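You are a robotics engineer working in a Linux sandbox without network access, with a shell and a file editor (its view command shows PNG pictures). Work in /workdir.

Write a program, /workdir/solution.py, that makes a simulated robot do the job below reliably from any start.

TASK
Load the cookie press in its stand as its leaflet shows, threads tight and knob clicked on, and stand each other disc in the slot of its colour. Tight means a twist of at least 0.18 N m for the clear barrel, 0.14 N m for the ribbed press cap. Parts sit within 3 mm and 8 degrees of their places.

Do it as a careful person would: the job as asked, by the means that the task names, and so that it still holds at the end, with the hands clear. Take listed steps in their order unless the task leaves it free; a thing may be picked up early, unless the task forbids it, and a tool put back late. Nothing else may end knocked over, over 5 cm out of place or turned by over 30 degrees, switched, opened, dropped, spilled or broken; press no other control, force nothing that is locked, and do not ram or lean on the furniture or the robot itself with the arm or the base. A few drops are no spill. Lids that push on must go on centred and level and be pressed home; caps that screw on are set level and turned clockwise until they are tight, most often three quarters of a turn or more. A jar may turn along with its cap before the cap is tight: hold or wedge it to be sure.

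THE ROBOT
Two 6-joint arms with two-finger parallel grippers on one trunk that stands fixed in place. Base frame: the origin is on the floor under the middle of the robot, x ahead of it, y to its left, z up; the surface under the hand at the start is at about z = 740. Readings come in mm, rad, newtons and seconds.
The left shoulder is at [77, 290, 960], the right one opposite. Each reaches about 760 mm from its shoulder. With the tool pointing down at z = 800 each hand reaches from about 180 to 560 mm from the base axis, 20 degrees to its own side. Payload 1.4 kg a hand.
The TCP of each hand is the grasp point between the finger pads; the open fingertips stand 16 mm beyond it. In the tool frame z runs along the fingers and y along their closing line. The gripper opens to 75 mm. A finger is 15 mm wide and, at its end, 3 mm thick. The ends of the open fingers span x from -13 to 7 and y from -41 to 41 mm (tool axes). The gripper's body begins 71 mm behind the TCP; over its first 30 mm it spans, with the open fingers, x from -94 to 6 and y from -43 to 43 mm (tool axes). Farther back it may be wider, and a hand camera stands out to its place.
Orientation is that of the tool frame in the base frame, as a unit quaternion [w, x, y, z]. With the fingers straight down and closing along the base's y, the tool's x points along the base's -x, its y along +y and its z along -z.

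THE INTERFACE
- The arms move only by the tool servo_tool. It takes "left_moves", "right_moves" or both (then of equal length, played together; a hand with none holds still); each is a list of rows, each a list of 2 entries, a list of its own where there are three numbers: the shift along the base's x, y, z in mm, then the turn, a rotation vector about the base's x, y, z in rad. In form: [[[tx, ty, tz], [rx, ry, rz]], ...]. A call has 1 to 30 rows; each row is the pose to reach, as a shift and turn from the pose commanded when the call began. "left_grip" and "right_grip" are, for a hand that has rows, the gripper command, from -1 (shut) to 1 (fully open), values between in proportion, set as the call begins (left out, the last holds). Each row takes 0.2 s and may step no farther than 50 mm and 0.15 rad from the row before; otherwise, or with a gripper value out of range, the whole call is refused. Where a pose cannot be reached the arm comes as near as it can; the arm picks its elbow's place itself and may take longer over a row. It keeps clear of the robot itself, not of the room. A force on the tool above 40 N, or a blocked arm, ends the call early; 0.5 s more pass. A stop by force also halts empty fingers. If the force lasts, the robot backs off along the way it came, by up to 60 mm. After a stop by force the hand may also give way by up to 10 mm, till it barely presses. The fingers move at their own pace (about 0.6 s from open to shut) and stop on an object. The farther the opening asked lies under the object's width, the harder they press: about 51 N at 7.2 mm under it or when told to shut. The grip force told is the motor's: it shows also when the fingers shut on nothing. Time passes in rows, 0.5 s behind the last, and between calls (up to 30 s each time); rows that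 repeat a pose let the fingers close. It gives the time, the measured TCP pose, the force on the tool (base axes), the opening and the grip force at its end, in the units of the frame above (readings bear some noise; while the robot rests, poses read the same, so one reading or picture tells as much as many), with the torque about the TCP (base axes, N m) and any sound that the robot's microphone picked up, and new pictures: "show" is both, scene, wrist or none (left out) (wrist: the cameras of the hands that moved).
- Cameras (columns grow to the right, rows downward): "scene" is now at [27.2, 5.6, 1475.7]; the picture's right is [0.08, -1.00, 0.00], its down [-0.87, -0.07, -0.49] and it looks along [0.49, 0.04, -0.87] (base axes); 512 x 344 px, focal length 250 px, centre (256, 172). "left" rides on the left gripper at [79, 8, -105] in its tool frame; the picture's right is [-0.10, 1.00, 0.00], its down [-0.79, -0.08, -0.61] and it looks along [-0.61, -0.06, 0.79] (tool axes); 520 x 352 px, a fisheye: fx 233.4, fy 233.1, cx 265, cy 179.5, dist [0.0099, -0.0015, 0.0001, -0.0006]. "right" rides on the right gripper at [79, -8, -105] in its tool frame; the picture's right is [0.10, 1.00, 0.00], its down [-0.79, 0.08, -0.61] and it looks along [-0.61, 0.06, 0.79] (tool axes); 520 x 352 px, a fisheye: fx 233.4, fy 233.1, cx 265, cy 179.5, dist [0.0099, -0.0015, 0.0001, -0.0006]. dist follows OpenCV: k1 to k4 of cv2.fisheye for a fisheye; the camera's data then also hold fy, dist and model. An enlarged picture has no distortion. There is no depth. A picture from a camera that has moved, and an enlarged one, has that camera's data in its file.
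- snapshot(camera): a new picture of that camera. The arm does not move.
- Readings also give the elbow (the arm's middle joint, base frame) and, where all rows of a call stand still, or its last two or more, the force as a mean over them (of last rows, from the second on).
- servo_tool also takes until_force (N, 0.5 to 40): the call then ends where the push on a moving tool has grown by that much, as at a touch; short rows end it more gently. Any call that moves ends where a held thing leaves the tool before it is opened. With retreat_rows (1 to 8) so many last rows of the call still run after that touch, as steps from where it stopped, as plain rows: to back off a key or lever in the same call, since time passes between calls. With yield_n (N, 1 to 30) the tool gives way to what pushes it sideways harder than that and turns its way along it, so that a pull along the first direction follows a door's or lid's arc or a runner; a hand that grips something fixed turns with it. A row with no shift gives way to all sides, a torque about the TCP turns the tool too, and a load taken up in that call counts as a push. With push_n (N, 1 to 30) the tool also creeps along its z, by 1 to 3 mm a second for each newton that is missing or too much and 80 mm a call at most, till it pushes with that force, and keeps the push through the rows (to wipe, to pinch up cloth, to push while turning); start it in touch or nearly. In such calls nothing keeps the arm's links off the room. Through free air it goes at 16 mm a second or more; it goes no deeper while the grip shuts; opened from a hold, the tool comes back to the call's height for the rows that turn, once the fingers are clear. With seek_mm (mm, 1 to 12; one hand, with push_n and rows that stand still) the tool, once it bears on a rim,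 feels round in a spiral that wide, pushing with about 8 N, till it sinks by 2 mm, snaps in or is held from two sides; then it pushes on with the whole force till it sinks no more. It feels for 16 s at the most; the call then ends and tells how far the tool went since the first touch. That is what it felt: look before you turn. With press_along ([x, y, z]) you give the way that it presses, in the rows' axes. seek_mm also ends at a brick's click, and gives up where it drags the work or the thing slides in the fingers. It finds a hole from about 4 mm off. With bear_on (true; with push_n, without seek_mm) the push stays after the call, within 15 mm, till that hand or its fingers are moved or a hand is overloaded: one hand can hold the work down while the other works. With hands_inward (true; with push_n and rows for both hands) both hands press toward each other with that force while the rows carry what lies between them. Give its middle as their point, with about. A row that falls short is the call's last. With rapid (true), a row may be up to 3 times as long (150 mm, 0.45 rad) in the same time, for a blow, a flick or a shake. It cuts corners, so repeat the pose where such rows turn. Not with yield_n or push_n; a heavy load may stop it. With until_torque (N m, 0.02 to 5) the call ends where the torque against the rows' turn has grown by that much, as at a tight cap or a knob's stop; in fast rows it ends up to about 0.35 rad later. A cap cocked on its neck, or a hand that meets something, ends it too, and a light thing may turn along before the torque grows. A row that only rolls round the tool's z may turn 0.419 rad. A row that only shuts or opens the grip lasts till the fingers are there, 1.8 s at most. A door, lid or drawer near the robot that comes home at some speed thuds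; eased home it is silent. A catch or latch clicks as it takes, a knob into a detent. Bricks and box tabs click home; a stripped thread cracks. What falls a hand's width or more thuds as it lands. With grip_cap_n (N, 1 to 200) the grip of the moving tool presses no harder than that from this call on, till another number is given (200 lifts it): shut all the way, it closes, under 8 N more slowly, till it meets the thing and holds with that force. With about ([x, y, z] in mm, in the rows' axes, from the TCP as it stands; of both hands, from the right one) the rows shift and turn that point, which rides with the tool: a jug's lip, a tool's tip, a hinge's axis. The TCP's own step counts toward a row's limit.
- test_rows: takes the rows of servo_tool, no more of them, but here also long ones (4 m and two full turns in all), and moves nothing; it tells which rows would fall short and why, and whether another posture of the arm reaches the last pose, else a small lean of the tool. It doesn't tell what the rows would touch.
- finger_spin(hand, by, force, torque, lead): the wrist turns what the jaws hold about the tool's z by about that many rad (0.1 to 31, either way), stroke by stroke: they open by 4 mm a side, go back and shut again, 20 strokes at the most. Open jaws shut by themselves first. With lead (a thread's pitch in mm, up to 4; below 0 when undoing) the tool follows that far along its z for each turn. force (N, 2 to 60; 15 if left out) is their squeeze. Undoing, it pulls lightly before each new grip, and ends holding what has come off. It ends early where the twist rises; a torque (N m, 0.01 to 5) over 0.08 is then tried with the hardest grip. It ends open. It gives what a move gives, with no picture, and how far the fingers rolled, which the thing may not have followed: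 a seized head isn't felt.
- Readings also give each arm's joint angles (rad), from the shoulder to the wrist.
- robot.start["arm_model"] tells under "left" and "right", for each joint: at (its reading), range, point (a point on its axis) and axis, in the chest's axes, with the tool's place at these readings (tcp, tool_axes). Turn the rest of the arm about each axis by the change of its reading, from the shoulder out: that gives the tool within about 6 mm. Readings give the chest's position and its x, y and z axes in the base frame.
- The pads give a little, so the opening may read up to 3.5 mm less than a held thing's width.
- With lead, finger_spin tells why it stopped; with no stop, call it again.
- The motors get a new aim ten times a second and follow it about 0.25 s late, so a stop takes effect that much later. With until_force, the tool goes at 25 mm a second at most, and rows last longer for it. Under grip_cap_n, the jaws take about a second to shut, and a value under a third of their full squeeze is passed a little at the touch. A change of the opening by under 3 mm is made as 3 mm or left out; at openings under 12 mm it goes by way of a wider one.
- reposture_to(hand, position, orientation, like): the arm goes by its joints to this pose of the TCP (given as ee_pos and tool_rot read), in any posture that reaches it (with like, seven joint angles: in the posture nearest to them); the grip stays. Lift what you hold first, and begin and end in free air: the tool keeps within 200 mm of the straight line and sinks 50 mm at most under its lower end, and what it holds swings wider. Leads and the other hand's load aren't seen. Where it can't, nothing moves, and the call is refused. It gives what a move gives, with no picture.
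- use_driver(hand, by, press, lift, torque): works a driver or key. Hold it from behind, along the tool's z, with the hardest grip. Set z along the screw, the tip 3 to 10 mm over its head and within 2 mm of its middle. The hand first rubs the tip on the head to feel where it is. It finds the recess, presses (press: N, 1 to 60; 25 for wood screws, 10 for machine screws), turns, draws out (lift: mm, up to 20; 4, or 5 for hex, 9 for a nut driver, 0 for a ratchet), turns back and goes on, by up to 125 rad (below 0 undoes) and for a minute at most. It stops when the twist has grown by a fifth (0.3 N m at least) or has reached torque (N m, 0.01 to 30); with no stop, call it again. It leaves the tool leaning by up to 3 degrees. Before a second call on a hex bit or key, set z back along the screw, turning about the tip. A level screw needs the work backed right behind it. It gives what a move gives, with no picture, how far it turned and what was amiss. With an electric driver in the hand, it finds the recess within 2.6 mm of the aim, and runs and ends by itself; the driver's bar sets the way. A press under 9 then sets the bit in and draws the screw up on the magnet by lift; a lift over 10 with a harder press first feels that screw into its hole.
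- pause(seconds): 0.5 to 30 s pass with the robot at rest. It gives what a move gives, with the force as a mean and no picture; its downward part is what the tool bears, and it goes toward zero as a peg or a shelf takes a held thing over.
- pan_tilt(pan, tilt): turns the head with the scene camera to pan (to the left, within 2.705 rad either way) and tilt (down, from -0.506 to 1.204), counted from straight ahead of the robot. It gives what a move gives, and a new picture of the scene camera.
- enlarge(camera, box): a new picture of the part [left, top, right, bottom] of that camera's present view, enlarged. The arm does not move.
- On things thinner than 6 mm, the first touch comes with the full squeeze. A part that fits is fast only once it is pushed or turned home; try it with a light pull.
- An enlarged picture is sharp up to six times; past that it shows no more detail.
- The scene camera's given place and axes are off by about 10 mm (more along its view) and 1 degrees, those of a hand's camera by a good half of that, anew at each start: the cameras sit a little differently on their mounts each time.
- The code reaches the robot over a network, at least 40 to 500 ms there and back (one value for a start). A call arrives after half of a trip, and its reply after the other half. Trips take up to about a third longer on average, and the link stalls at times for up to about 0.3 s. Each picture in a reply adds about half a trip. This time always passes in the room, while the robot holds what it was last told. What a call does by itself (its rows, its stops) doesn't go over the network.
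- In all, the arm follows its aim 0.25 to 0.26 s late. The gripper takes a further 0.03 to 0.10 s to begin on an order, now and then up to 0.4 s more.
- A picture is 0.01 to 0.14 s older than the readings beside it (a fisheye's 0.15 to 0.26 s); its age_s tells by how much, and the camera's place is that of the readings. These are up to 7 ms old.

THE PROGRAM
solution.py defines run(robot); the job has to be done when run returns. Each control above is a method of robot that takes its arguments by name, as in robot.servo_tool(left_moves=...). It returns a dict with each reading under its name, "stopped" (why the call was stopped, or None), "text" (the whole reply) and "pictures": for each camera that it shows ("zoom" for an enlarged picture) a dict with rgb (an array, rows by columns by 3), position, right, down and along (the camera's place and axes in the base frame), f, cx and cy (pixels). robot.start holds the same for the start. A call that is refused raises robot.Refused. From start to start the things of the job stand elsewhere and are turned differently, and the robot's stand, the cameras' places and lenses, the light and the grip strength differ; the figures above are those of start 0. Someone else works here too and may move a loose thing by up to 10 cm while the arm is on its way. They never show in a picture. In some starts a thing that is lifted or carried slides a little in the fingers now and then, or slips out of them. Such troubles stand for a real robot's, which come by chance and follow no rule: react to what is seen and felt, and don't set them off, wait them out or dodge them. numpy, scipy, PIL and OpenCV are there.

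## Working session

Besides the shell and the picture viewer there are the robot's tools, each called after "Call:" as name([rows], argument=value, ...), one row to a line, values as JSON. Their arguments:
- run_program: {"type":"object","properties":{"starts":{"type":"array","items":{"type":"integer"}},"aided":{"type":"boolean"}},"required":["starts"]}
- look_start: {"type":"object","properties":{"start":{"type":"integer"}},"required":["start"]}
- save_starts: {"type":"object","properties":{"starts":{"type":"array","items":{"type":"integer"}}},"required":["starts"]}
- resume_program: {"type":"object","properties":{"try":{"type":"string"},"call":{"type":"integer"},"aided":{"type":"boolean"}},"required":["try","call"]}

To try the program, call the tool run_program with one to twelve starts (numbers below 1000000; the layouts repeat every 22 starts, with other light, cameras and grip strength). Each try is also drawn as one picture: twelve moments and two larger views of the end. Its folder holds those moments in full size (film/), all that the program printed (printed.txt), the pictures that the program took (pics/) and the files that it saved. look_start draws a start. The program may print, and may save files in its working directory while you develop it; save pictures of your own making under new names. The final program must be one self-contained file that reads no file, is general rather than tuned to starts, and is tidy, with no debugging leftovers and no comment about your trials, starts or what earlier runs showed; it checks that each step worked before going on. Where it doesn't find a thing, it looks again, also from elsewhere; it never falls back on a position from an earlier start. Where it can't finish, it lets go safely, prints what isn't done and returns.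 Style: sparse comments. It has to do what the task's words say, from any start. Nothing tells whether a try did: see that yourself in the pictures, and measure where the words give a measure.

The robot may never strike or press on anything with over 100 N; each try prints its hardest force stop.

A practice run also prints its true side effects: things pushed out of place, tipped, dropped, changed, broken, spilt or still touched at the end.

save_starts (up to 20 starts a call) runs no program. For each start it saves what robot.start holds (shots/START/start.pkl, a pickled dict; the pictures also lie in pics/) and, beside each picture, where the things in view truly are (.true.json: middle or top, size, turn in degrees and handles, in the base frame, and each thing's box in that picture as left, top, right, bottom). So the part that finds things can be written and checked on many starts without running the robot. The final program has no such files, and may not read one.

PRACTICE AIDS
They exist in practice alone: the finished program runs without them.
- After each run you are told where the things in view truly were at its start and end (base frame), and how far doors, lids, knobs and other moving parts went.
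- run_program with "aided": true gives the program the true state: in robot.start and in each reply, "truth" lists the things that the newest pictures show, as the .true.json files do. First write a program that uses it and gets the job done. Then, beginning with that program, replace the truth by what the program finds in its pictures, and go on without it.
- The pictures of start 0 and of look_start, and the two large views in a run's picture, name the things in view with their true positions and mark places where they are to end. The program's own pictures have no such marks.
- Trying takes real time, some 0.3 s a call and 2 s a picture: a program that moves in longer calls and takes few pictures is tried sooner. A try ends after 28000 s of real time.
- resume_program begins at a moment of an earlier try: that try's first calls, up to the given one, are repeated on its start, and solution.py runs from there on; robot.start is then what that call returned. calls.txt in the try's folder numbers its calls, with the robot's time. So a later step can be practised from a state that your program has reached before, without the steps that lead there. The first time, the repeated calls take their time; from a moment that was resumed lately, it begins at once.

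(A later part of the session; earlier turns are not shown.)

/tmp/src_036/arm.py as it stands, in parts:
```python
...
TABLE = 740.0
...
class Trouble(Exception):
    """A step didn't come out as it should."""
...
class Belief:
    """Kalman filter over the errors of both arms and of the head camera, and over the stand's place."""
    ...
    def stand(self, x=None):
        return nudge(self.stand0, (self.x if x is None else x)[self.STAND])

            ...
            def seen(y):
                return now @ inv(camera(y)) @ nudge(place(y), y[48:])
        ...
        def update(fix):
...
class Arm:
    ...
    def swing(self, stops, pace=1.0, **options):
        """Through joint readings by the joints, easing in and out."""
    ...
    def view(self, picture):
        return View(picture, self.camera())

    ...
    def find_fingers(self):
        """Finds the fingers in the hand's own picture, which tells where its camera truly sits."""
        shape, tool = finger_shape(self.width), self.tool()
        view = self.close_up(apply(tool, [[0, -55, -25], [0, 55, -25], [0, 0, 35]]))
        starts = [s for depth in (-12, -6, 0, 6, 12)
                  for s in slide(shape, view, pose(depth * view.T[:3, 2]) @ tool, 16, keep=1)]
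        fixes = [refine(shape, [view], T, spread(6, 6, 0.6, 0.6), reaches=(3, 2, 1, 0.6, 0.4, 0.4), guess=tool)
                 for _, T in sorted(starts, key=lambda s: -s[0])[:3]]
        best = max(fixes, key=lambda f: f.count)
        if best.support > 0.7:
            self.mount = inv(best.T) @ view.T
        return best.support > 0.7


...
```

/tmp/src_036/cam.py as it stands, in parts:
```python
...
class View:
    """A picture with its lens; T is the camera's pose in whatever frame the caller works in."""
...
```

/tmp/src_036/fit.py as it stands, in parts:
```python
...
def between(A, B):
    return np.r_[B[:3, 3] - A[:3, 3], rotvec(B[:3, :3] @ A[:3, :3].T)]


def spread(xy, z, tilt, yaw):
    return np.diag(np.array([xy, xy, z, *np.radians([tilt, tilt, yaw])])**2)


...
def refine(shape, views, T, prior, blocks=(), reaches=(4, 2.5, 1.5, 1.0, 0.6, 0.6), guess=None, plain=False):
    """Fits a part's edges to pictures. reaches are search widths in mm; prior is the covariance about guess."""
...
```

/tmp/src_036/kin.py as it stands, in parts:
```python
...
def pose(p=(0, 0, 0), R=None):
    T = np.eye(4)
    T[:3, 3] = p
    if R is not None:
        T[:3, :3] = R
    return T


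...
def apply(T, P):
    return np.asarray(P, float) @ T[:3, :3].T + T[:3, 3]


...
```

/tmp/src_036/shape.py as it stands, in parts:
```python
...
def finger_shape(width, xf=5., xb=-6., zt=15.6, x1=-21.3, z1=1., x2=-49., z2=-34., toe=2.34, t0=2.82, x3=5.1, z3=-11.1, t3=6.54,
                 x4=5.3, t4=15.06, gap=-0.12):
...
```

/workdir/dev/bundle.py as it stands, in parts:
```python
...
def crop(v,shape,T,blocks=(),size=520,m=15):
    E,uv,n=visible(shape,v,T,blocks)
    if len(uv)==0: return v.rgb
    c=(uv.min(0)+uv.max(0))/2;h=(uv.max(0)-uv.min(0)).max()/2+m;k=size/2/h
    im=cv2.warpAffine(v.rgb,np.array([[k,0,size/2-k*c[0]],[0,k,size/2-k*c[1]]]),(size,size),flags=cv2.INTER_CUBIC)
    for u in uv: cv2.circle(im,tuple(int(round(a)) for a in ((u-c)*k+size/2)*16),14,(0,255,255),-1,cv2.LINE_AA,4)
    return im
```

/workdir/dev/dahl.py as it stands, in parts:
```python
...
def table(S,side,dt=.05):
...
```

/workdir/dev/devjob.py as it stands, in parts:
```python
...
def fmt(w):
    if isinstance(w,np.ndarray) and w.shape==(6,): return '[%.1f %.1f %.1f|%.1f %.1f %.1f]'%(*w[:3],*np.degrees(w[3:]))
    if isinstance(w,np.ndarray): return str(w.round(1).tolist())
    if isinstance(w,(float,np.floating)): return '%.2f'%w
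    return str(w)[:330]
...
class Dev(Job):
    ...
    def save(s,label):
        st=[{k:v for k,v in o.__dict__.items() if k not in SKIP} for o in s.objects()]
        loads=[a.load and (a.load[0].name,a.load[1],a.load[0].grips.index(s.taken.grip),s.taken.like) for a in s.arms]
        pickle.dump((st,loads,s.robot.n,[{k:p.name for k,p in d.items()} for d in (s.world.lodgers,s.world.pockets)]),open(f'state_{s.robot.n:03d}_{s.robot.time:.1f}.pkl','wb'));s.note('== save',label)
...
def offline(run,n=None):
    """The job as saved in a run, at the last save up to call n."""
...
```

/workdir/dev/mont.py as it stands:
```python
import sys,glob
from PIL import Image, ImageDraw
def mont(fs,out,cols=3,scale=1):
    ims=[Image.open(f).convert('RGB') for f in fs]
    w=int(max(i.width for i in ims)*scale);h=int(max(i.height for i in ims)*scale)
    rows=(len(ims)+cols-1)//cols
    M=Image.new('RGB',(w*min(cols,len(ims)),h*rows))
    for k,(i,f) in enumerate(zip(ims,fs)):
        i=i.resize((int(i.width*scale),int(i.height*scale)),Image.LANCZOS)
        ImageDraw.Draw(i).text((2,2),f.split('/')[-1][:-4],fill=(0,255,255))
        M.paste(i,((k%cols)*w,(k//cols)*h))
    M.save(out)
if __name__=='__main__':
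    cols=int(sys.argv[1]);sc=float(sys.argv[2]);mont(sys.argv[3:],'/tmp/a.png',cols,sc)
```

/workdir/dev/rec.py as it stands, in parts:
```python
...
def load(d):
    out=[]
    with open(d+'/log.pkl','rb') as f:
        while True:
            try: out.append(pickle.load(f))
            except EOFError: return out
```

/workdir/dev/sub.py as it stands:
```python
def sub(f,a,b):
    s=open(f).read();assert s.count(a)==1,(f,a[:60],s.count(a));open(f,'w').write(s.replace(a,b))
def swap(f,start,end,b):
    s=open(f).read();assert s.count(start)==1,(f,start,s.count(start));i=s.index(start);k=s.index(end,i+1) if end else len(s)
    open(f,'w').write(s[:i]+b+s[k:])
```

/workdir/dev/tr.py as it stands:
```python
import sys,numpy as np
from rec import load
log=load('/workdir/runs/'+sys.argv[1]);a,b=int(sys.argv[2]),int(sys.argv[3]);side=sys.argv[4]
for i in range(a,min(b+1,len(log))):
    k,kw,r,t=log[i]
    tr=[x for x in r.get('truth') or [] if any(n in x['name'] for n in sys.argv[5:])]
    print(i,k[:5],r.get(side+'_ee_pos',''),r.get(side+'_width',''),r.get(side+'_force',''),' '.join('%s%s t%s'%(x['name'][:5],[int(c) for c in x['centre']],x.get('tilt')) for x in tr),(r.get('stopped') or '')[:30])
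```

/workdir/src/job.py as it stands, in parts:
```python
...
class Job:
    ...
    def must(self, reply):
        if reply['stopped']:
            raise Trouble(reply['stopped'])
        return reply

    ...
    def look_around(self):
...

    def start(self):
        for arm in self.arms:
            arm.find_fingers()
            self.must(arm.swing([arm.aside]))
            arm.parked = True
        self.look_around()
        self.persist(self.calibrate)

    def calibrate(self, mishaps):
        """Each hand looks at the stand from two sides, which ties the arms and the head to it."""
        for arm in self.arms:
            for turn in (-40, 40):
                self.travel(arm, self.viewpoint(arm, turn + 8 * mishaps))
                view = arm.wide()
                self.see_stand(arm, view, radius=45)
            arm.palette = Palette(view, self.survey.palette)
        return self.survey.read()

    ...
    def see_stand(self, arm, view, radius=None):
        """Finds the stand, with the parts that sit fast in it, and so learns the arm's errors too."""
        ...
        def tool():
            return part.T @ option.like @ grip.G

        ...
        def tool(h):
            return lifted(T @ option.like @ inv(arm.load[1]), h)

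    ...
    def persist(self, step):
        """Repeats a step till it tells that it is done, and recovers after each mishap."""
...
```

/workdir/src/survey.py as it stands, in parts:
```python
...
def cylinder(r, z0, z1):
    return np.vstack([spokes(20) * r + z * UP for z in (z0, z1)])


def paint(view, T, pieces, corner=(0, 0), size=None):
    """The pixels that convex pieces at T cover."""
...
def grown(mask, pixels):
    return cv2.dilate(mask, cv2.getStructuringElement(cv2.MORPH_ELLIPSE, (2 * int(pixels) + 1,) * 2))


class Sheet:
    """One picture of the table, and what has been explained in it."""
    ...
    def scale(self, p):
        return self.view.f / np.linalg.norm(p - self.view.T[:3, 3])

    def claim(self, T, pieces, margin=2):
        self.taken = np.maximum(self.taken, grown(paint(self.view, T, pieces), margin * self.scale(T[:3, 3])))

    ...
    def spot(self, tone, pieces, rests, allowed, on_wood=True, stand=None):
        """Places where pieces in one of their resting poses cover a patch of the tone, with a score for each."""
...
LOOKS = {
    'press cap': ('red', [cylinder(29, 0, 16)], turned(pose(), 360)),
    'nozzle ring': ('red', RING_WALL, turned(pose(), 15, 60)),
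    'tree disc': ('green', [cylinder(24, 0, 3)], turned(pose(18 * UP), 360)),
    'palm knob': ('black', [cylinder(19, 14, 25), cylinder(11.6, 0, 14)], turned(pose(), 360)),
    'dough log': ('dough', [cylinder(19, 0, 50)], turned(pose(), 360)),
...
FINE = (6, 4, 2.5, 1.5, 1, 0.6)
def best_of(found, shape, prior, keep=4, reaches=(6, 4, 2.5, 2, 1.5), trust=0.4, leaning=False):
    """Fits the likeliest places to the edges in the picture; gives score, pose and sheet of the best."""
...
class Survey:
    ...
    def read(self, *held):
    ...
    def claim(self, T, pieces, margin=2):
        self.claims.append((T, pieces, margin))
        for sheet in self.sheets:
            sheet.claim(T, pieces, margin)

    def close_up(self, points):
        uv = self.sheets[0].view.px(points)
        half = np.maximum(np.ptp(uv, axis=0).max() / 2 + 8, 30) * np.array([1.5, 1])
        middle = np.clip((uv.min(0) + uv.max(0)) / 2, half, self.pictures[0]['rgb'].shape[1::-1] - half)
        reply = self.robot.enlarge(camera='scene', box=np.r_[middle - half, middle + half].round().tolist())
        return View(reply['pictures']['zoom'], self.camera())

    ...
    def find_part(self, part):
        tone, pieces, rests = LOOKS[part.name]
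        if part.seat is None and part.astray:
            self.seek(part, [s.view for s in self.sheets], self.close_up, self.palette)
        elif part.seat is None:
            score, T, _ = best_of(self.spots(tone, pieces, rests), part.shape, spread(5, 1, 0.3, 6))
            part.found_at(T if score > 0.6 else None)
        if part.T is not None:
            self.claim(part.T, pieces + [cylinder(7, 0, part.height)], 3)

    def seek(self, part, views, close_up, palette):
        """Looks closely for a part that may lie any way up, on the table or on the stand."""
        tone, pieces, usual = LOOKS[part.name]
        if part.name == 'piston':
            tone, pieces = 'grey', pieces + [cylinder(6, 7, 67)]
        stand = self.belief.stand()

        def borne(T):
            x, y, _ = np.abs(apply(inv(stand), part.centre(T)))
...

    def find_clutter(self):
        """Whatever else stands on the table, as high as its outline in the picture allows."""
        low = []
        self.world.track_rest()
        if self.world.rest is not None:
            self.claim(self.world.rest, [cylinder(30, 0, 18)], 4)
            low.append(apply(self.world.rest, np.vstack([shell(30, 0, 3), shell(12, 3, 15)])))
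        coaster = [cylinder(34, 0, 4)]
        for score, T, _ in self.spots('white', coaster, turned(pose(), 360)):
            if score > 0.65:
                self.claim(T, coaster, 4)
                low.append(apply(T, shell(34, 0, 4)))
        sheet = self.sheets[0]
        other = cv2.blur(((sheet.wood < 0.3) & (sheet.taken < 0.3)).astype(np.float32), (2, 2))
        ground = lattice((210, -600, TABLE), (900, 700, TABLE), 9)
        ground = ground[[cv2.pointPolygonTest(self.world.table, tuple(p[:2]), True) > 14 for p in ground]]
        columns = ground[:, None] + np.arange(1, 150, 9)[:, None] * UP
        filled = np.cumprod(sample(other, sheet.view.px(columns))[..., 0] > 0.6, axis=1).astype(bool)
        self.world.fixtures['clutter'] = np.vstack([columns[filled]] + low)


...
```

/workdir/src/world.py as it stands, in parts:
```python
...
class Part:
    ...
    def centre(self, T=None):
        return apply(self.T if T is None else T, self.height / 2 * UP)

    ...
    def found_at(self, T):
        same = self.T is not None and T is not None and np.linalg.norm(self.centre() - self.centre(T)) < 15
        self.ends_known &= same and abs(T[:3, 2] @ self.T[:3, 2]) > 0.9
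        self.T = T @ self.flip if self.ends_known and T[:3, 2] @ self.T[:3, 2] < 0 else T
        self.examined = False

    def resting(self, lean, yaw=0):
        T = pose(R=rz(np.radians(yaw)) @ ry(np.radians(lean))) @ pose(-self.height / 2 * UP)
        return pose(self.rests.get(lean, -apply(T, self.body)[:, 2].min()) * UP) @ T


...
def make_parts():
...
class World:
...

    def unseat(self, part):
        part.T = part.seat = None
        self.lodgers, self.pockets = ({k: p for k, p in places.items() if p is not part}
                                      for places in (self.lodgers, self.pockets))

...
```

View /tmp/a.png

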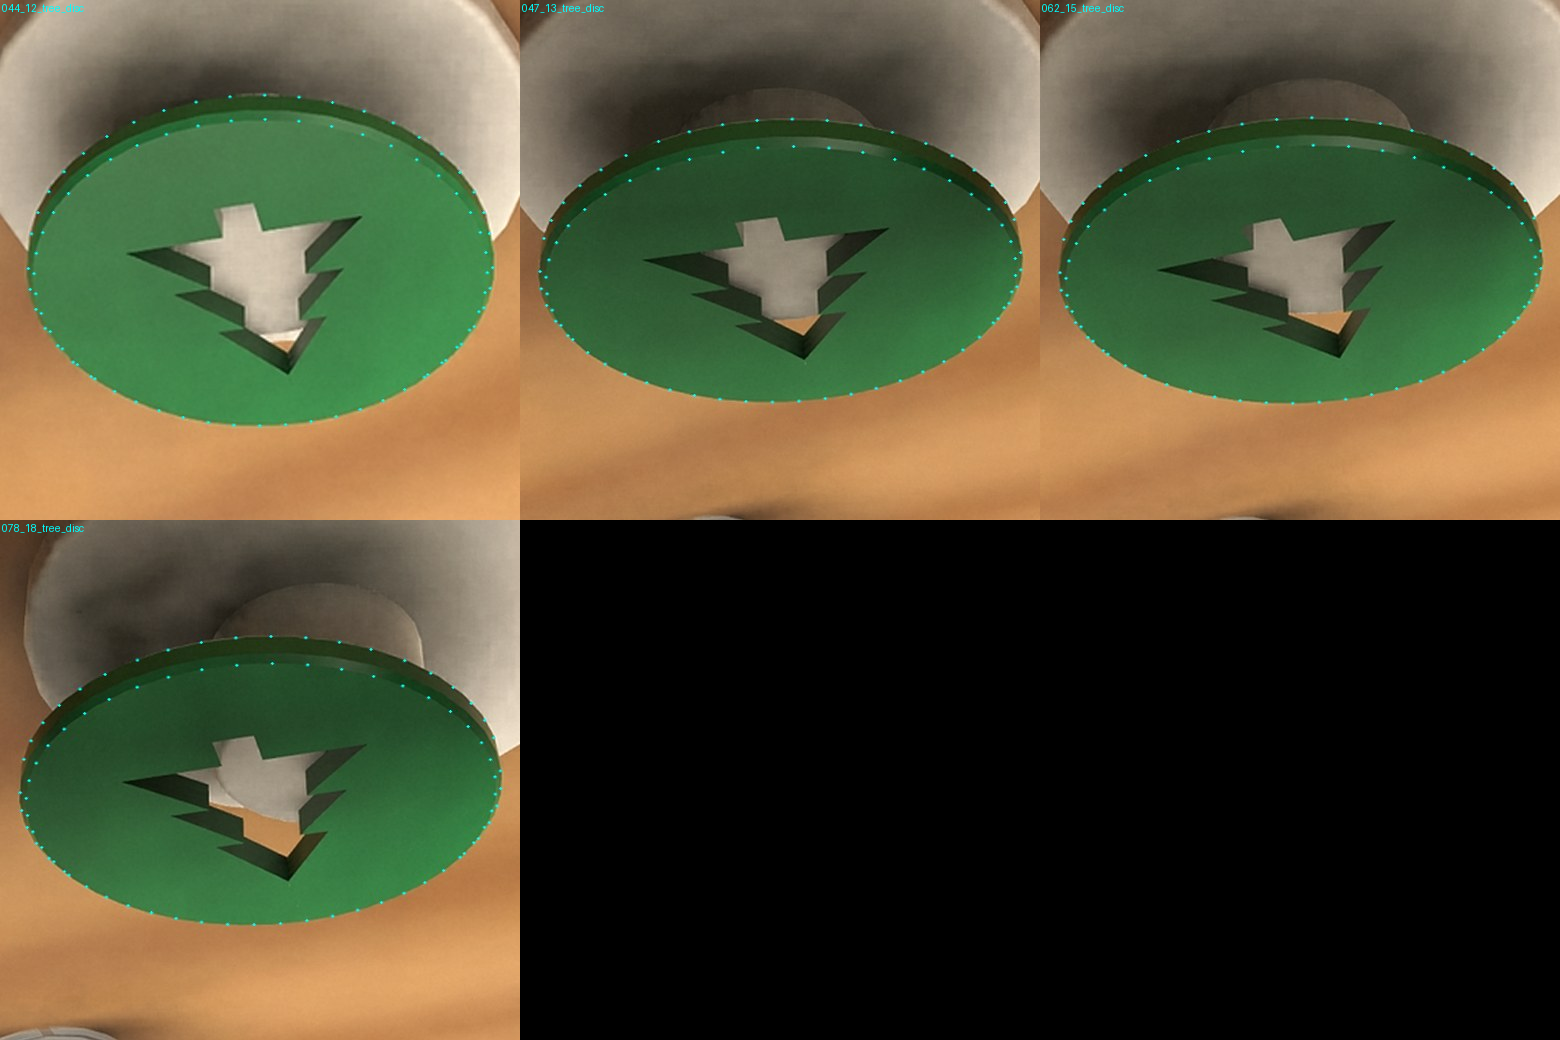

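```bash
cd /workdir && . dev/env; grep -n -A22 'def finger_shape' src/shape.py; cat > dev/t_fingers.py <<'E'
from devjob import *
from rec import load
from multiprocessing import Pool
import pickle
def first(d,k=8):
    out=[]
    with open(d+'/log.pkl','rb') as f:
        for _ in range(k): out.append(pickle.load(f))
    return out
def work(d):
    log=first(d)
    if log[0][2]['time_s']>0: return []
    rows=[]
    for side in ('left','right'):
        rep=[l[2] for l in log if l[0]=='enlarge' and l[1]['camera']==side][0]
        class R:
            start=log[0][2]
            def enlarge(**k): return rep
        a=Arm(R,side,Belief());m=a.mount.copy();tool=a.tool();view=a.view(rep['pictures']['zoom'])
        ok=a.find_fingers();T=view.T@inv(a.mount)
        fix=refine(finger_shape(a.width),[view],T,spread(6,6,.6,.6),reaches=(.4,),guess=tool)
        Image.fromarray(crop(view,finger_shape(a.width),T,[])).save(f'/tmp/fing_{d.split("/")[-1]}_{side}.jpg')
        rows.append((d[-11:],side,ok,fix.support,fix.count,between(pose(),inv(tool)@T),np.sqrt(np.diag(fix.cov))))
    return rows
if __name__=='__main__':
    for r in sum(Pool(6).map(work,sorted(sum((glob.glob('/workdir/runs/'+p) for p in sys.argv[1:]),[]))),[]):
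        print(r[0],r[1][0],int(r[2]),'%.2f'%r[3],r[4],fmt(r[5]))
E
python3 dev/t_fingers.py '037_*'
```

```text
142:def finger_shape(width, xf=5., xb=-6., zt=15.6, x1=-21.3, z1=1., x2=-49., z2=-34., toe=2.34, t0=2.82, x3=5.1, z3=-11.1, t3=6.54,
143-                 x4=5.3, t4=15.06, gap=-0.12):
144-    s = Shape()
145-    for k in (-1, 1):
146-        def at(x, t, z):
147-            return [x, k * (width / 2 + gap + t + toe * (zt - z) / 60), z]
148-        s.fixed += [line(at(xb, 0, zt), at(x1, 0, z1), [-1, 0, 1], DARK, 10),
149-                    line(at(x1, 0, z1), at(x2, 0, z2), [-1, 0, 1], DARK, 10),
150-                    line(at(xf, 0, zt), at(xb, 0, zt), [0, 0, 1], DARK, 6),
151-                    line(at(xf, 0, zt), at(xf, t0, zt), [0, 0, 1], DARK, 3),
152-                    line(at(xf, t0, zt), at(x3, t3, z3), [0, k, 0], DARK, 10),
153-                    line(at(x3, t3, z3), at(x4, t4, -34), [0, k, 0], DARK, 10)]
154-    return s
155-
156-
157-def rectangle(a, b, at=(0, 0)):
158-    return np.array([[-a, -b, 0], [a, -b, 0], [a, b, 0], [-a, b, 0]], float) + [*at, 0]
159-
160-
161-DECK, SOCKET = 22.0, np.array([-85.05, 0.0, 22.0])
162-SLOTS = 5.05 + 35.04 * np.arange(4)
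163-
164-
037_start69 l 1 0.98 96 [-1.0 4.5 -2.7|-0.7 0.4 0.3]
037_start69 r 1 0.95 93 [8.1 -2.3 2.0|-0.6 0.2 0.3]
037_start70 l 1 0.96 94 [-2.2 3.2 -2.7|-0.2 0.2 -0.2]
037_start70 r 1 0.99 97 [2.6 -1.7 0.8|0.6 -0.0 -0.1]
037_start73 l 1 0.96 94 [3.0 4.5 3.1|-0.1 0.4 -0.3]
037_start73 r 1 0.97 95 [-1.2 4.6 -2.3|0.0 -0.0 0.2]
037_start75 l 1 0.94 92 [-0.4 2.9 -0.3|0.3 -0.1 -0.0]
037_start75 r 1 0.97 95 [5.2 -3.2 -0.6|0.1 0.3 0.3]
037_start83 l 1 0.95 90 [9.0 4.5 -11.5|-0.3 0.1 0.0]
037_start83 r 1 0.94 92 [5.4 1.4 -5.6|-0.4 0.2 -0.1]
037_start87 l 1 0.97 95 [4.8 -2.3 -1.4|0.1 0.1 0.2]
037_start87 r 1 0.98 96 [4.0 -4.0 -5.5|0.4 0.2 -0.0]
037_start88 l 1 0.93 91 [-4.1 1.6 7.5|0.0 0.4 -0.1]
037_start88 r 1 0.97 95 [-8.7 1.7 8.2|-0.2 0.2 -0.1]
037_start93 l 1 0.98 96 [-0.3 -0.5 -6.9|0.0 0.1 0.2]
037_start93 r 1 0.95 93 [5.4 -2.1 -6.8|-0.4 0.2 -0.2]
037_start94 l 0 0.11 11 [0.0 0.0 0.0|-0.0 -0.0 0.0]
037_start94 r 1 0.95 93 [-1.8 2.3 4.3|0.3 0.0 -0.4]
037_start95 l 1 0.95 93 [-5.3 -1.4 -4.5|0.5 0.5 -0.4]
037_start95 r 1 0.97 94 [4.9 -3.5 -8.1|0.1 -0.4 0.1]
037_start96 l 1 0.99 97 [-5.1 3.1 -2.6|0.3 -0.1 -0.4]
037_start96 r 1 0.98 96 [0.0 0.3 -1.3|-0.2 -0.1 -0.1]
037_start97 l 1 0.96 94 [0.3 -2.9 2.8|0.3 -0.0 -0.1]
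037_start97 r 1 0.96 94 [2.2 -0.6 -2.7|-0.4 0.5 0.4]
```

```bash
cd /workdir && . dev/env; python3 dev/t_fingers.py '02[4-9]_*' '03[0-6]_*' | sort -k4,4n | head -8; cp /tmp/fing_037_start94_left.jpg /tmp/b.jpg; python3 dev/mont.py 2 1 /tmp/b.jpg /tmp/fing_037_start83_left.jpg
```

```text
multiprocessing.pool.RemoteTraceback: 
"""
Traceback (most recent call last):
  File "/workdir/dev/t_fingers.py", line 11, in work
    log=first(d)
  File "/workdir/dev/t_fingers.py", line 8, in first
    for _ in range(k): out.append(pickle.load(f))
                                  ~~~~~~~~~~~^^^
EOFError: Ran out of input
"""

The above exception was the direct cause of the following exception:

Traceback (most recent call last):
  File "/workdir/dev/t_fingers.py", line 26, in <module>
    for r in sum(Pool(6).map(work,sorted(sum((glob.glob('/workdir/runs/'+p) for p in sys.argv[1:]),[]))),[]):
                 ~~~~~~~~~~~^^^^^^^^^^^^^^^^^^^^^^^^^^^^^^^^^^^^^^^^^^^^^^^^^^^^^^^^^^^^^^^^^^^^^^^^^^^^
EOFError: Ran out of input
```

View /tmp/a.png

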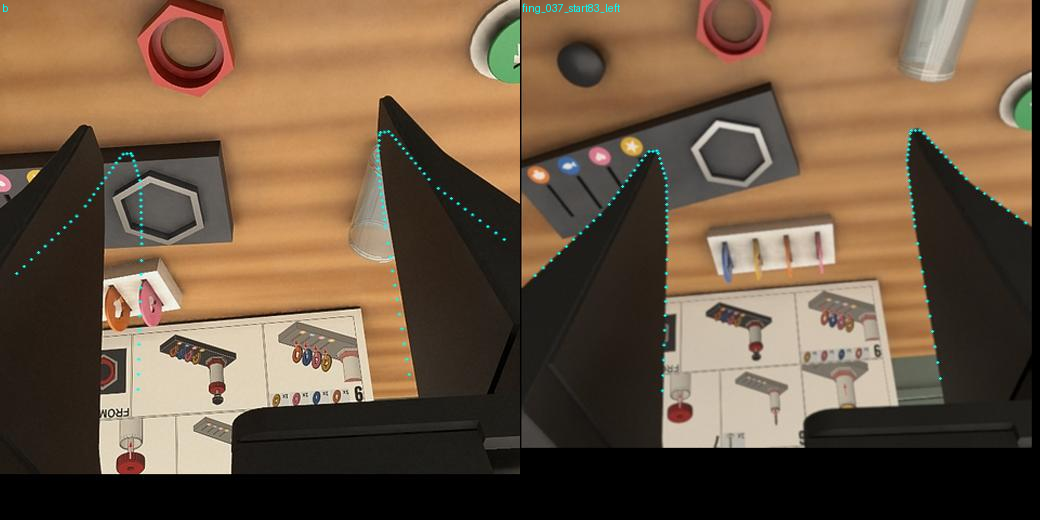

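```bash
cd /workdir && . dev/env; ls shots | tr '\n' ' '; cat > /tmp/e.py <<'E'
from sub import *
A,J='src/arm.py','src/job.py'
sub(A,"[[0, -55, -25], [0, 55, -25], [0, 0, 35]]","[[0, -62, -25], [0, 62, -25], [0, 0, 42]]")
sub(A,"for depth in (-12, -6, 0, 6, 12)\n","for depth in range(-40, 41, 4)\n")
sub(A,"@ tool, 16, keep=1)","@ tool, 24, keep=1)")
sub(A,"fixes = [refine(shape, [view], T, spread(6, 6, 0.6, 0.6)","fixes = [refine(shape, [view], T, spread(8, 8, 0.6, 0.6)")
sub(A,"key=lambda s: -s[0])[:3]]\n        best = max(fixes, key=lambda f: f.count)\n","key=lambda s: -s[0])[:5]]\n        best = max(fixes, key=lambda f: f.count)\n")
swap(J,"    def start(self):","        self.look_around()\n        self.persist(self.calibrate)","""    def start(self):
        for arm in self.arms:
            found = arm.find_fingers()
            for turn in (0, 0.5, -0.5, 0):
                self.must(arm.swing([arm.aside + [0, 0, 0, 0, 0, turn]], hold=int(not found)))
                found = found or arm.find_fingers()
                if found and not turn:
                    break
            if not found:
                raise Trouble(f'the {arm.side} camera does not show its fingers')
            arm.parked = True
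""")
sub('dev/t_fingers.py',"    log=first(d)\n","    try: log=first(d)\n    except (EOFError,FileNotFoundError): return []\n")
E
python3 /tmp/e.py; python3 dev/t_fingers.py '02[4-9]_*' '03[0-7]_*' > /tmp/f.txt; wc -l /tmp/f.txt; sort -k4,4n /tmp/f.txt | head -6; grep start94 /tmp/f.txt
```

```text
0 1 10 11 12 13 14 15 16 17 18 19 2 20 21 3 4 5 6 7 8 9 152 /tmp/f.txt
034_start41 l 1 0.91 89 [-2.4 4.0 1.2|0.4 -0.1 -0.6]
025_start24 l 1 0.92 90 [1.9 8.8 7.5|-0.1 0.2 -0.2]
025_start41 l 1 0.92 90 [-2.4 4.0 1.2|0.4 -0.1 -0.6]
037_start94 l 1 0.92 85 [17.4 -3.5 -12.2|0.3 0.4 -0.2]
/024_start2 l 1 0.93 91 [4.2 -2.4 -3.4|0.8 -0.2 -0.2]
024_start12 l 1 0.93 91 [1.7 -4.9 -2.4|0.2 0.2 -0.2]
037_start94 l 1 0.92 85 [17.4 -3.5 -12.2|0.3 0.4 -0.2]
037_start94 r 1 0.96 94 [-1.8 2.3 4.3|0.3 -0.0 -0.4]
```

```bash
cd /workdir && . dev/env; cat > /tmp/e.py <<'E'
from sub import *
A,J='src/arm.py','src/job.py'
swap(J,"    def start(self):","        self.look_around()\n        self.persist(self.calibrate)","""    def start(self):
        for arm in self.arms:
            found = arm.find_fingers()
            self.must(arm.swing([arm.aside]))
            arm.parked = True
            if not (found or arm.find_fingers()):
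                raise Trouble(f'the {arm.side} camera does not show its fingers')
""")
E
python3 /tmp/e.py; cat > /tmp/t.py <<'E'
from devjob import *
X=[];seen=set()
for d in sorted(glob.glob('/workdir/runs/0[23]*')):
    st=sorted(glob.glob(d+'/state_*'));s=d.split('start')[-1]
    if not st or s in seen or int(st[0].split('_')[-2])>40: continue
    seen.add(s);x=pickle.load(open(st[0],'rb'))[0][1]['x']
    L=[l for l in open(d+'/notes.txt') if ' stand sup' in l]
    first=[np.linalg.norm([float(a) for a in l.split('[')[1].split('|')[0].split()]) for l in L[:4]]
    X.append(np.r_[x[36:39],np.degrees(x[39:42]),max(first),min(float(l.split('sup ')[1][:4]) for l in L[:4]),int(s)])
X=np.array(X);np.set_printoptions(suppress=True,precision=1,linewidth=150)
print(len(X),X.std(0),np.abs(X).max(0),X.min(0),sep='\n');print(X[np.argsort(-np.linalg.norm(X[:,:3],axis=1))[:4]]);print(X[np.argsort(-X[:,6])[:4]])
E
python3 /tmp/t.py; awk '{print $6,$7,$8}' /tmp/f.txt | tr -d '[' | sed 's/|.*//' | python3 -c "
import sys,numpy as np
X=np.unique(np.loadtxt(sys.stdin),axis=0);a=np.array([-.61,0,.79]);print(len(X),X.std(0),(X@a).std(),np.sort(X@a)[[0,1,2,-3,-2,-1]])"
```

```text
60
[  5.7   4.9   6.1   0.5   0.5   0.6   7.7   0.1  32.2]
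[ 17.   12.4  13.1   1.4   1.4   1.9  46.7   0.9  97. ]
[-10.2 -12.4 -12.   -0.9  -1.4  -1.9   7.7   0.6   0. ]
[[ 17.    2.   12.5  -0.1   0.3   0.   19.    0.9  79. ]
 [ -9.1  -2.2  13.1   0.4  -0.3   0.1  23.3   0.8  77. ]
 [-10.2   3.2  11.3  -0.4   0.2  -0.5  16.3   0.8  20. ]
 [ -8.5 -10.2   7.7  -0.7   0.3  -0.6  25.1   0.7  38. ]]
[[ -7.3   4.4   7.6  -0.3  -0.2   0.8  46.7   0.7  94. ]
 [  4.   -4.4   1.5  -0.3  -0.3  -1.9  35.1   0.8   3. ]
 [  3.7  -0.1 -11.8   0.6  -1.   -0.8  34.8   0.7  25. ]
 [ -3.6  -6.8   4.3   0.4   0.2  -1.6  34.1   0.8  69. ]]
126 [5.4368646  3.59445452 5.53813647] 6.824254811178372 [-20.252 -16.006 -14.575  13.178  13.674  14.777]
```

```bash
cd /workdir && . dev/env; python3 - <<'E'
from sub import *
sub('src/job.py',"self.see_stand(arm, view, radius=45)","self.see_stand(arm, view, radius=48 + 14 * mishaps)")
E
python3 dev/tr.py 037_start93 265 308 right knob | cut -c1-110 | awk 'NR==1||NR==11||NR==13||NR>=28'; cut -c1-130 runs/037_start93/notes.txt | awk '$1>=278 && $1<=305' | grep -v 'stand sup'; python3 dev/mont.py 4 0.6 $(ls runs/037_start93/fits/{267,269,278,280,319}_*knob*) $(ls runs/037_start94/fits/{089,1}*tree* | head -3)
```

```text
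265 enlar    black[488, -171, 754] t180 
275 servo [484.2, -171.9, 760.8] 36.7 [-0.8, -0.2, -0.6] black[488, -171, 754] t180 
277 servo [376.2, 35.8, 952.9] 36.7 [-3.6, -4.3, -2.2] black[379, 37, 945] t179 
292 servo [379.2, 39.5, 936.9] 36.7 [0.4, 0.7, -0.4] black[383, 40, 928] t177 
293 servo [380.7, 37.3, 936.7] 36.7 [-2.6, -1.2, -1.1] black[383, 40, 928] t177 
294 servo [380.1, 35.8, 936.8] 36.7 [1.7, 2.3, -1.2] black[382, 38, 928] t178 
295 servo [379.4, 35.0, 927.6] 36.7 [-3.2, -2.3, 0.7] black[382, 37, 919] t179 
296 servo [381.3, 36.8, 922.1] 36.7 [-1.5, -0.8, 0.8] black[383, 39, 914] t179 
297 servo [380.5, 36.1, 921.1] 36.7 [-2.8, -2.3, 3.0] black[383, 38, 913] t179 
298 servo [379.6, 36.7, 920.4] 36.7 [0.9, 1.1, 7.9] black[383, 39, 913] t179 
299 servo [379.4, 36.6, 918.9] 36.7 [-2.1, -1.0, 11.0] black[383, 39, 912] t179 
300 servo [378.4, 36.7, 917.5] 36.7 [0.3, 1.5, 17.1] black[383, 39, 912] t179 
301 servo [378.2, 37.2, 917.3] 36.7 [-1.2, -2.7, 16.1] black[383, 39, 912] t180 
302 servo [376.5, 35.8, 914.4] 36.7 [2.0, 2.5, 24.2] black[383, 39, 911] t180 
303 servo [377.2, 34.6, 913.6] 36.7 [-1.5, -0.1, 24.7] black[383, 39, 911] t180 
304 servo [378.2, 33.2, 913.6] 36.7 [-1.0, 0.8, 24.6] black[383, 38, 911] t179 
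305 servo [380.6, 36.5, 921.1] 36.7 [0.5, 0.0, 4.6] black[384, 38, 913] t179 
306 servo [381.1, 36.8, 921.5] 56.4 [2.9, 2.1, 1.2] black[455, 231, 760] t147 
307 servo [380.2, 34.4, 949.4] 56.4 [-2.2, -2.0, -3.0] black[478, 277, 757] t61 
308 enlar    black[478, 277, 757] t61 
278   528 slid 0 31 37
278   528 held palm knob sup 0.51/37 [0.9 0.9 -1.7|0.2 0.4 0.0]
280   531 held palm knob sup 0.65/47 [0.0 0.1 0.0|0.2 -0.1 0.0]
286   537 poised [-0.1 0.4 6.4|1.5 -1.7 0.1]
287   539 dipped [-2.0 0.4 -1.0|0.7 -1.1 0.3] [0.0, 0.1, 1.5]
290   542 held palm knob sup 0.62/45 [0.1 0.1 -0.0|0.1 -0.1 0.0]
294   547 poised [-0.5 -0.6 6.6|1.5 -1.4 -0.1]
295   549 dipped [-1.1 -1.5 -2.5|0.5 -0.5 -0.1] [-3.2, -2.3, 0.7]
296   550 down [0.6 0.4 3.0|0.5 -0.4 -0.1] [-1.5, -0.8, 0.8] []
297   552 pressed [0.2 -0.5 2.0|0.1 -0.2 0.2] [-2.8, -2.3, 3.0] []
298   553 pressed 6 [-0.0 -0.5 1.3|0.2 -0.2 0.0] [0.9, 1.1, 7.9] [] None
299   555 pressed 11 [-0.2 -0.6 -0.1|-0.1 0.1 -0.1] [-2.1, -1.0, 11.0] [] None
300   556 pressed 15 [-0.6 -1.1 -1.5|-0.1 0.0 0.0] [0.3, 1.5, 17.1] [] None
301   558 pressed 18 [-0.8 -0.5 -1.7|-0.2 0.3 0.1] [-1.2, -2.7, 16.1] [] None
302   559 pressed 22 [-2.4 -2.0 -4.5|-0.6 0.5 -0.0] [2.0, 2.5, 24.2] [] None
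303   560 pressed 26 [-2.9 -2.2 -5.2|-0.7 0.8 0.1] [-1.5, -0.1, 24.7] [] None
304   562 pressed 31 [-2.3 -3.2 -5.3|-0.7 0.7 0.1] [-1.0, 0.8, 24.6] [] None
```

View /tmp/a.png

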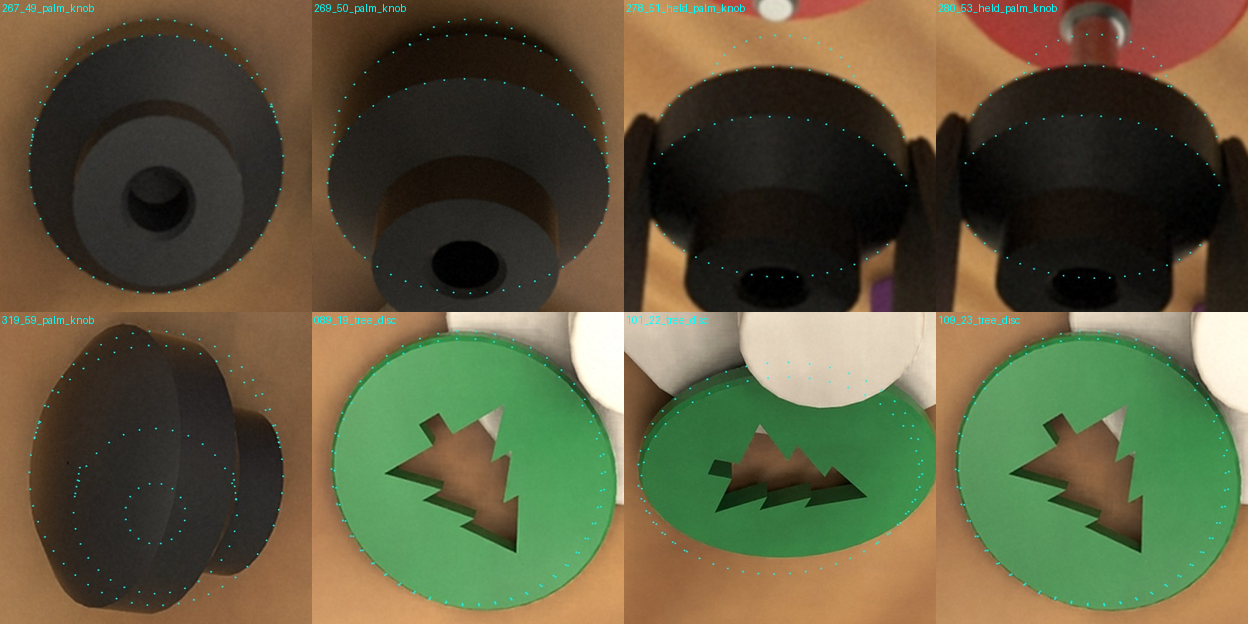

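```bash
cd /workdir && . dev/env; cat > dev/t_astray_set.py <<'E'
from devjob import *
from rec import load
from multiprocessing import Pool
TN={'nozzle ring':'nozzle ring','tree disc':'tree disc','clear barrel':'clear barrel','dough log':'chilled dough log','piston':'press piston','press cap':'ribbed press cap','palm knob':'black palm knob',**{h:h for h in HUES}}
def work(d):
    try:
        notes=open(d+'/notes.txt').read().split('\n');f=open(d+'/fits.pkl','rb');log=load(d)
    except Exception: return []
    if log[0][2]['time_s']>0 or not any('INJECT' in l or 'TROUBLE' in l for l in notes): return []
    first=min(int(l.split()[0]) for l in notes if 'INJECT' in l or 'TROUBLE' in l)
    rows=[];last={}
    while True:
        try: n,name,vd,T,was,blocks,*ex=pickle.load(f)
        except EOFError: break
        if name not in TN or n<first or not ex or not ex[0].get('arm'): continue
        if not any(l.split()[:1]==[str(n)] and ('leaning' in l) for l in notes) and not any('INJECT drop '+name in l and int(l.split()[0])<n for l in notes): continue
        t=[x for x in log[n][2].get('truth') or [] if x['name']==TN[name]]
        if not t or np.linalg.norm(np.array(t[0]['centre'])-was[:3,3])>70: continue
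        key=(name,tuple(t[0]['centre']),tuple((vd['T'][:3,3]/25).round()))
        if key in last or sum(k[:2]==key[:2] for k in last)>=2: continue
        last[key]=1
        rows.append(dict(run=d.split('/')[-1],n=n,name=name,vd=vd,T=T,was=was,blocks=blocks,ex=ex[0],truth=t[0]))
    return rows
if __name__=='__main__':
    R=sum(Pool(6).map(work,sorted(glob.glob('/workdir/runs/0[23]*'))),[])
    pickle.dump(R,open('/tmp/astray.pkl','wb'));P=make_parts()
    print(len(R),R[0]['truth'])
    for name in TN:
        print(name,' '.join('%d/%d:%d/%d'%(r['truth']['tilt'],r['truth']['centre'][2]-740,np.degrees(np.arccos(r['T'][2,2].clip(-1,1))),P[name].centre(r['T'])[2]-740) for r in R if r['name']==name))
E
python3 dev/t_astray_set.py; grep -n -A22 'def knob_shape' src/shape.py; sed -n 1,55p src/shape.py
```

```text
129 {'name': 'chilled dough log', 'centre': [555.0, -102.0, 759.0], 'size': [39.0, 39.0, 50.0], 'yaw': 84.0, 'tilt': 90, 'foot_top_z': [732.0, 786.0]}
nozzle ring 0/10:0/9 25/21:24/20 25/21:25/19 0/10:0/9 0/10:0/10 180/10:179/8 180/10:179/8 180/10:178/17 90/29:90/29 90/29:90/22
tree disc 0/1:0/1 0/1:0/1 0/19:2/27 0/19:0/20 7/4:0/1 7/4:0/1 11/28:11/25 11/28:11/27
clear barrel 72/37:89/24 72/37:89/24 90/24:91/21 0/47:0/48 90/24:90/23 104/57:89/46 104/57:86/51 90/24:91/20 90/24:91/21 180/47:0/44 180/47:0/45 180/47:179/45 180/47:179/60 90/24:90/23 90/24:90/23 180/47:179/46 180/47:179/50 90/23:90/23 90/23:90/21 0/47:0/45 0/47:0/46 90/24:90/21 90/24:90/21 90/24:90/23 90/24:91/21 0/47:0/44 0/47:0/46 90/24:89/24 90/24:89/24 90/24:90/20 90/24:90/18 0/47:0/45 0/47:0/47 90/24:91/20 90/24:88/20 0/47:1/45
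dough log 90/19:90/17 90/19:90/16 0/25:0/24 90/19:89/17 90/19:90/18 90/19:89/16 0/25:1/23 0/25:0/25 0/25:1/25 90/19:90/17 90/19:89/16
piston 104/11:103/13 102/12:101/12 0/61:0/61 103/12:102/13 0/61:0/60 0/61:0/60 103/12:103/10 103/12:101/12 80/26:81/24 80/26:79/26 81/26:137/33 81/26:103/11 0/39:0/37 0/39:0/38 104/11:102/12 104/11:102/13 102/12:103/10 102/12:102/10
press cap 0/8:0/8 0/8:0/10 0/8:0/6 0/8:0/6 0/8:0/8
palm knob 0/14:0/14 180/36:179/36 180/36:179/38 90/19:90/20 0/36:0/37 0/36:0/38 0/14:0/15 0/14:0/16 0/14:0/16 180/14:0/6 180/14:0/6 61/17:179/15 61/17:179/14 0/14:0/14 0/14:0/13
star disc 88/24:88/22 88/24:88/22
heart disc 90/46:89/44 90/46:89/45 154/12:93/45 141/35:36/38 141/35:36/37
fish disc 90/46:89/44 90/46:90/46
shell disc 0/1:0/1 0/1:0/0 0/1:0/1 0/1:0/1 0/1:0/1 0/1:0/2 0/1:0/2 0/1:0/1 180/1:0/1 180/1:0/1 90/46:89/45 180/19:0/16 180/19:0/24 0/1:0/3 0/1:0/1 0/19:0/17 180/1:0/1
92:def knob_shape(r=18.7, z0=14.1, z1=23.0, stem=11.4, hole=4.2):
93-    s = Shape()
94-    s.rim(r, z1, DARK, (1, 0), (0.45, 1), weight=0.7)
95-    s.rim(r, z0, DARK, (1, 0), (0, -1), ANY)
96-    s.rim(stem, 0, DARK, (1, 0), (0, -1), ANY, n=32)
97-    s.crease(circle(hole, 0, ANY, 16), -spokes(16), -UP, ANY, 1.0)
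98-    s.walls += [(r, z0, z1, DARK, 4), (stem, 0, z0, DARK, 5)]
99-    s.solids = [drum(r - 0.4, z0 + 0.3, z1 - 0.3), drum(stem - 0.5, 0.3, z0)]
100-    return s
101-
102-
103-def dough_shape(r=19.5, h=50., c=2.5):
104-    s = Shape()
105-    s.rim(r - c, h, OLIVE, (1, 1), weight=0.7)
106-    s.rim(r, h - c, OLIVE, (1, 0), (1, 1), weight=0.2)
107-    s.rim(r, c, OLIVE, (1, 0), (1, -1), weight=0)
108-    s.rim(r - c, 0, OLIVE, (1, -1), (0, -1), ANY)
109-    s.walls.append((r, c, h - c, OLIVE, 14))
110-    return s
111-
112-
113-def piston_shape(r=20., foot=6.6, rod=6., neck=67., tip=4., h=78.):
114-    s = Shape()
from fit import *

BLUE = np.array([-0.3, 0, 1.2])
OLIVE = np.array([-1.4, 2.2, -0.8])


class Shape:
    """Edges and hiding solids of a part, about its upright z axis with the origin in its foot."""

    def __init__(self):
        self.fixed, self.creases, self.walls, self.solids = [], [], [], []

    def crease(self, E, n1, n2, inner=BRIGHT, weight=0.6):
        """An edge between two faces: an outline where only one is seen, a fold where both are."""
        faces = [np.broadcast_to(np.asarray(n, float), (len(E), 3)) for n in (n1, n2)]
        self.creases.append((E, *faces, inner, weight))

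    def rim(self, r, z, colour, side=(1, 0), top=(0, 1), inner=BRIGHT, weight=0.6, n=48):
        u = spokes(n)
        self.crease(circle(r, z, colour, n), u * side[0] + UP * side[1], u * top[0] + UP * top[1], inner, weight)

    def edges(self, eye):
        rows = list(self.fixed) + [flanks(r, z0, z1, eye, c, n) for r, z0, z1, c, n in self.walls]
        for E, n1, n2, inner, weight in self.creases:
            E = E.copy()
            a, b = (((eye - E[:, :3]) * n).sum(1) > 0 for n in (n1, n2))
            E[a != b, 6:9] = (n1 + n2)[a != b]
            E[a & b, 6:9] = (n1 - n2)[a & b]
            E[a & b, 9:12] = inner
            E[:, 12] *= np.where(a & b, weight, a | b)
            rows.append(E)
        return np.vstack(rows)


class Group:
    def __init__(self, members):
        self.members = members
        self.solids = [s for shape, T in members for s in placed(T, shape.solids)]

    def edges(self, eye):
        return np.vstack([moved(T, shape.edges(apply(inv(T), eye))) for shape, T in self.members])


def box_sides(shape, corners, z0, z1, colour, n, inner=BRIGHT, weight=0.6, foot=0.5):
    c = np.asarray(corners, float)[:, :2]
    c = np.c_[c, np.zeros(len(c))]
    normals = np.cross(np.roll(c, -1, 0) - c, UP)
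    normals /= np.linalg.norm(normals, axis=1, keepdims=True)
    for i, (a, b) in enumerate(zip(c, np.roll(c, -1, 0))):
        shape.crease(line(a + z1 * UP, b + z1 * UP, normals[i], colour, n), normals[i], UP, inner, weight)
        if foot:
            shape.crease(line(a + z0 * UP, b + z0 * UP, normals[i], colour, n, foot), normals[i], -UP, inner, weight)
            shape.crease(line(a + z0 * UP, a + z1 * UP, normals[i], colour, 4), normals[i], normals[i - 1], ANY, 0.3)
```

```bash
cd /workdir && . dev/env; cat > /tmp/e.py <<'E'
from sub import *
S,W='src/survey.py','src/world.py'
sub(W,"    def unseat(self, part):",'''    def ground(self, P, margin=0):
        """The height of what lies under these points: the stand, the holder, the disc rest or the table."""
        height = np.full(len(P), TABLE)
        for T, half, top in ((self.rest, (8, 8), 18), (self.holder, (72, 32), 18), (self.belief.stand(), (140, 48), DECK)):
            if T is not None:
                height[(np.abs(apply(inv(T), P)[:, :2]) < np.add(half, margin)).all(1)] = TABLE + top
        return height

    def misfit(self, part, T):
        """How far a part at T would be sunk into the ground, or hang over it."""
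        P = apply(T, np.vstack([part.body, part.points]))
        return max((self.ground(P, -4) - P[:, 2]).max(), (P[:, 2] - self.ground(P, 4)).min(), 0)

    def unseat(self, part):''')
swap(S,"    def seek(self, part, views","    def find_clutter",'''    def stray_spots(self, part, view, palette, leans, step, allowed):
        """Rough places for a part at these leans, on whatever may bear it."""
        tone, pieces, _ = LOOKS[part.name]
        if part.name == 'piston':
            tone, pieces = 'grey', pieces + [cylinder(6, 7, 67)]
        sheet = Sheet(view, palette)
        for T, claimed, margin, owner in self.claims:
            if owner is not part:
                sheet.claim(T, claimed, margin)
        rests = [pose((TABLE + z) * UP) @ part.resting(lean, yaw) for z in (0, 20) for lean in leans
                 for yaw in range(0, 360 if lean % 180 else 1 + 59 * (len(part.likes) == 6), step)]
        found = []
        for score, T, _ in sheet.spot(tone, pieces, rests, allowed, False, self.belief.stand()):
            low, centre = apply(T, part.body)[:, 2].min(), part.centre(T)
            under = [self.world.ground(centre[None], margin)[0] for margin in (-6, 6)]
            if under[0] - 5 < low < under[1] + 5:
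                sight = centre - view.T[:3, 3]
                found.append((score, pose((under[int(low > TABLE + 5)] - low) / sight[2] * sight) @ T, sheet))
        return found

    def stray_poses(self, part, view, palette, centre):
        """The poses, each with a score, in which a close picture may show a part near this point."""
        def near(p, margin):
            return np.linalg.norm(p - centre) < 70 + margin

        found, results = self.stray_spots(part, view, palette, part.rests, 15, near), []
        for rest in {tuple(f[1][2, 2:].round(1)) for f in found}:
            alike = [f for f in found if tuple(f[1][2, 2:].round(1)) == rest]
            results.append(best_of(alike, part.shape, spread(5, 2, 3, 8), 6, FINE, 0.8)[:2])
        if max((r[0] for r in results), default=0) < 1.25:
            found = self.stray_spots(part, view, palette, range(20, 91 if part.either_way else 170, 20), 24, near)
            score, T, _ = best_of(found, part.shape, spread(5, 3, 10, 10), 12, FINE, 0.8, True)
            results.append((score - 0.12, T))
        return [r for r in results if r[1] is not None]

    def seek(self, part, views, close_up, palette):
        """Looks closely for a part that may lie any way up."""
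        rough = [f for view in views for f in self.stray_spots(part, view, palette, part.rests, 30, self.on_table) if f[0] > 0.42]
        results = []
        for _ in range(4):
            if rough and max((r[0] for r in results), default=0) < 1.25:
                T = max(rough, key=lambda f: f[0])[1]
                rough = [f for f in rough if np.linalg.norm(part.centre(f[1]) - part.centre(T)) > 45]
                results += self.stray_poses(part, close_up(apply(T, part.body)), palette, part.centre(T))
        score, T = max(results, key=lambda r: r[0], default=(0, None))
        part.results = results
        part.found_at(T if score > {'clear barrel': 0.8, 'dough log': 0.95}.get(part.name, 1.0) else None)
        part.rivals = [S for s, S in results if s > max(score - 0.22, 0.5) and S is not T
                       and np.linalg.norm(part.centre(S) - part.centre(T)) < 45]

''')
sub(S,"""    def claim(self, T, pieces, margin=2):
        self.claims.append((T, pieces, margin))""","""    def claim(self, T, pieces, margin=2, owner=None):
        self.claims.append((T, pieces, margin, owner))""")
sub(S,"self.claim(part.T, pieces + [cylinder(7, 0, part.height)], 3)","self.claim(part.T, pieces + [cylinder(7, 0, part.height)], 3, part)")
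E
python3 /tmp/e.py; cat > dev/t_astray.py <<'E'
from devjob import *
from multiprocessing import Pool
R=pickle.load(open('/tmp/astray.pkl','rb'))
def setup(r):
    j,log=offline(r['run'],r['n']);v=View.__new__(View);v.__dict__.update(r['vd']);j.belief.x=r['ex']['x']
    arm=j.arms[int(str(r['ex']['arm']['side'])=='right')];part=j.world.parts[r['name']];j.survey.claims=[]
    return j,v,arm,part
def colour(sheet,part,T):
    tone,pieces,_=LOOKS[part.name]
    if part.name=='piston': tone,pieces='grey',pieces+[cylinder(6,7,67)]
    share=sheet.palette.share(sheet.tones,tone);body=paint(sheet.view,T,pieces);k=sheet.scale(T[:3,3])
    band=grown(body,max(4*k,2))-grown(body,1)
    return (share*body).sum()/body.sum(),(share*band).sum()/band.sum()
def work(r):
    j,v,arm,part=setup(r);t0=time.time()
    c=part.centre(r['was']);near=lambda p,m:np.linalg.norm(p-c)<60+m
    leans=sorted({*part.rests,*range(20,91 if part.either_way else 170,20),10})
    found=j.survey.stray_spots(part,v,arm.palette,leans,20,near);H=[]
    lean=lambda T:np.degrees(np.arccos(T[2,2].clip(-1,1)))
    for L in leans:
        for sc,T,sheet in sorted([f for f in found if abs(lean(f[1])-L)<.5],key=lambda f:-f[0])[:3]:
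            for free in ((0,1) if L in part.rests else (1,)):
                fix=refine(part.shape,[v],T,spread(5,4,10,10) if free else spread(5,1.5,1.5,8),r['blocks'],(6,4,2.5,1.5,1,.6))
                H.append(dict(L=L,free=free,spot=sc,sup=fix.support,cnt=fix.count,lean=lean(fix.T),z=part.centre(fix.T)[2]-740,mis=j.world.misfit(part,fix.T),col=colour(sheet,part,fix.T),T=fix.T))
    return H,time.time()-t0
if __name__=='__main__':
    out=Pool(7).map(work,R,1);pickle.dump(out,open('/tmp/astray_h.pkl','wb'));print(np.percentile([o[1] for o in out],[50,90,100]))
E
nproc; time OMP_NUM_THREADS=1 python3 dev/t_astray.py 2>&1 | tail -5
```

```text
2
Still running in the background as job /tmp/bash_jobs.1000/46bcf7166098 (pid 10386).
```

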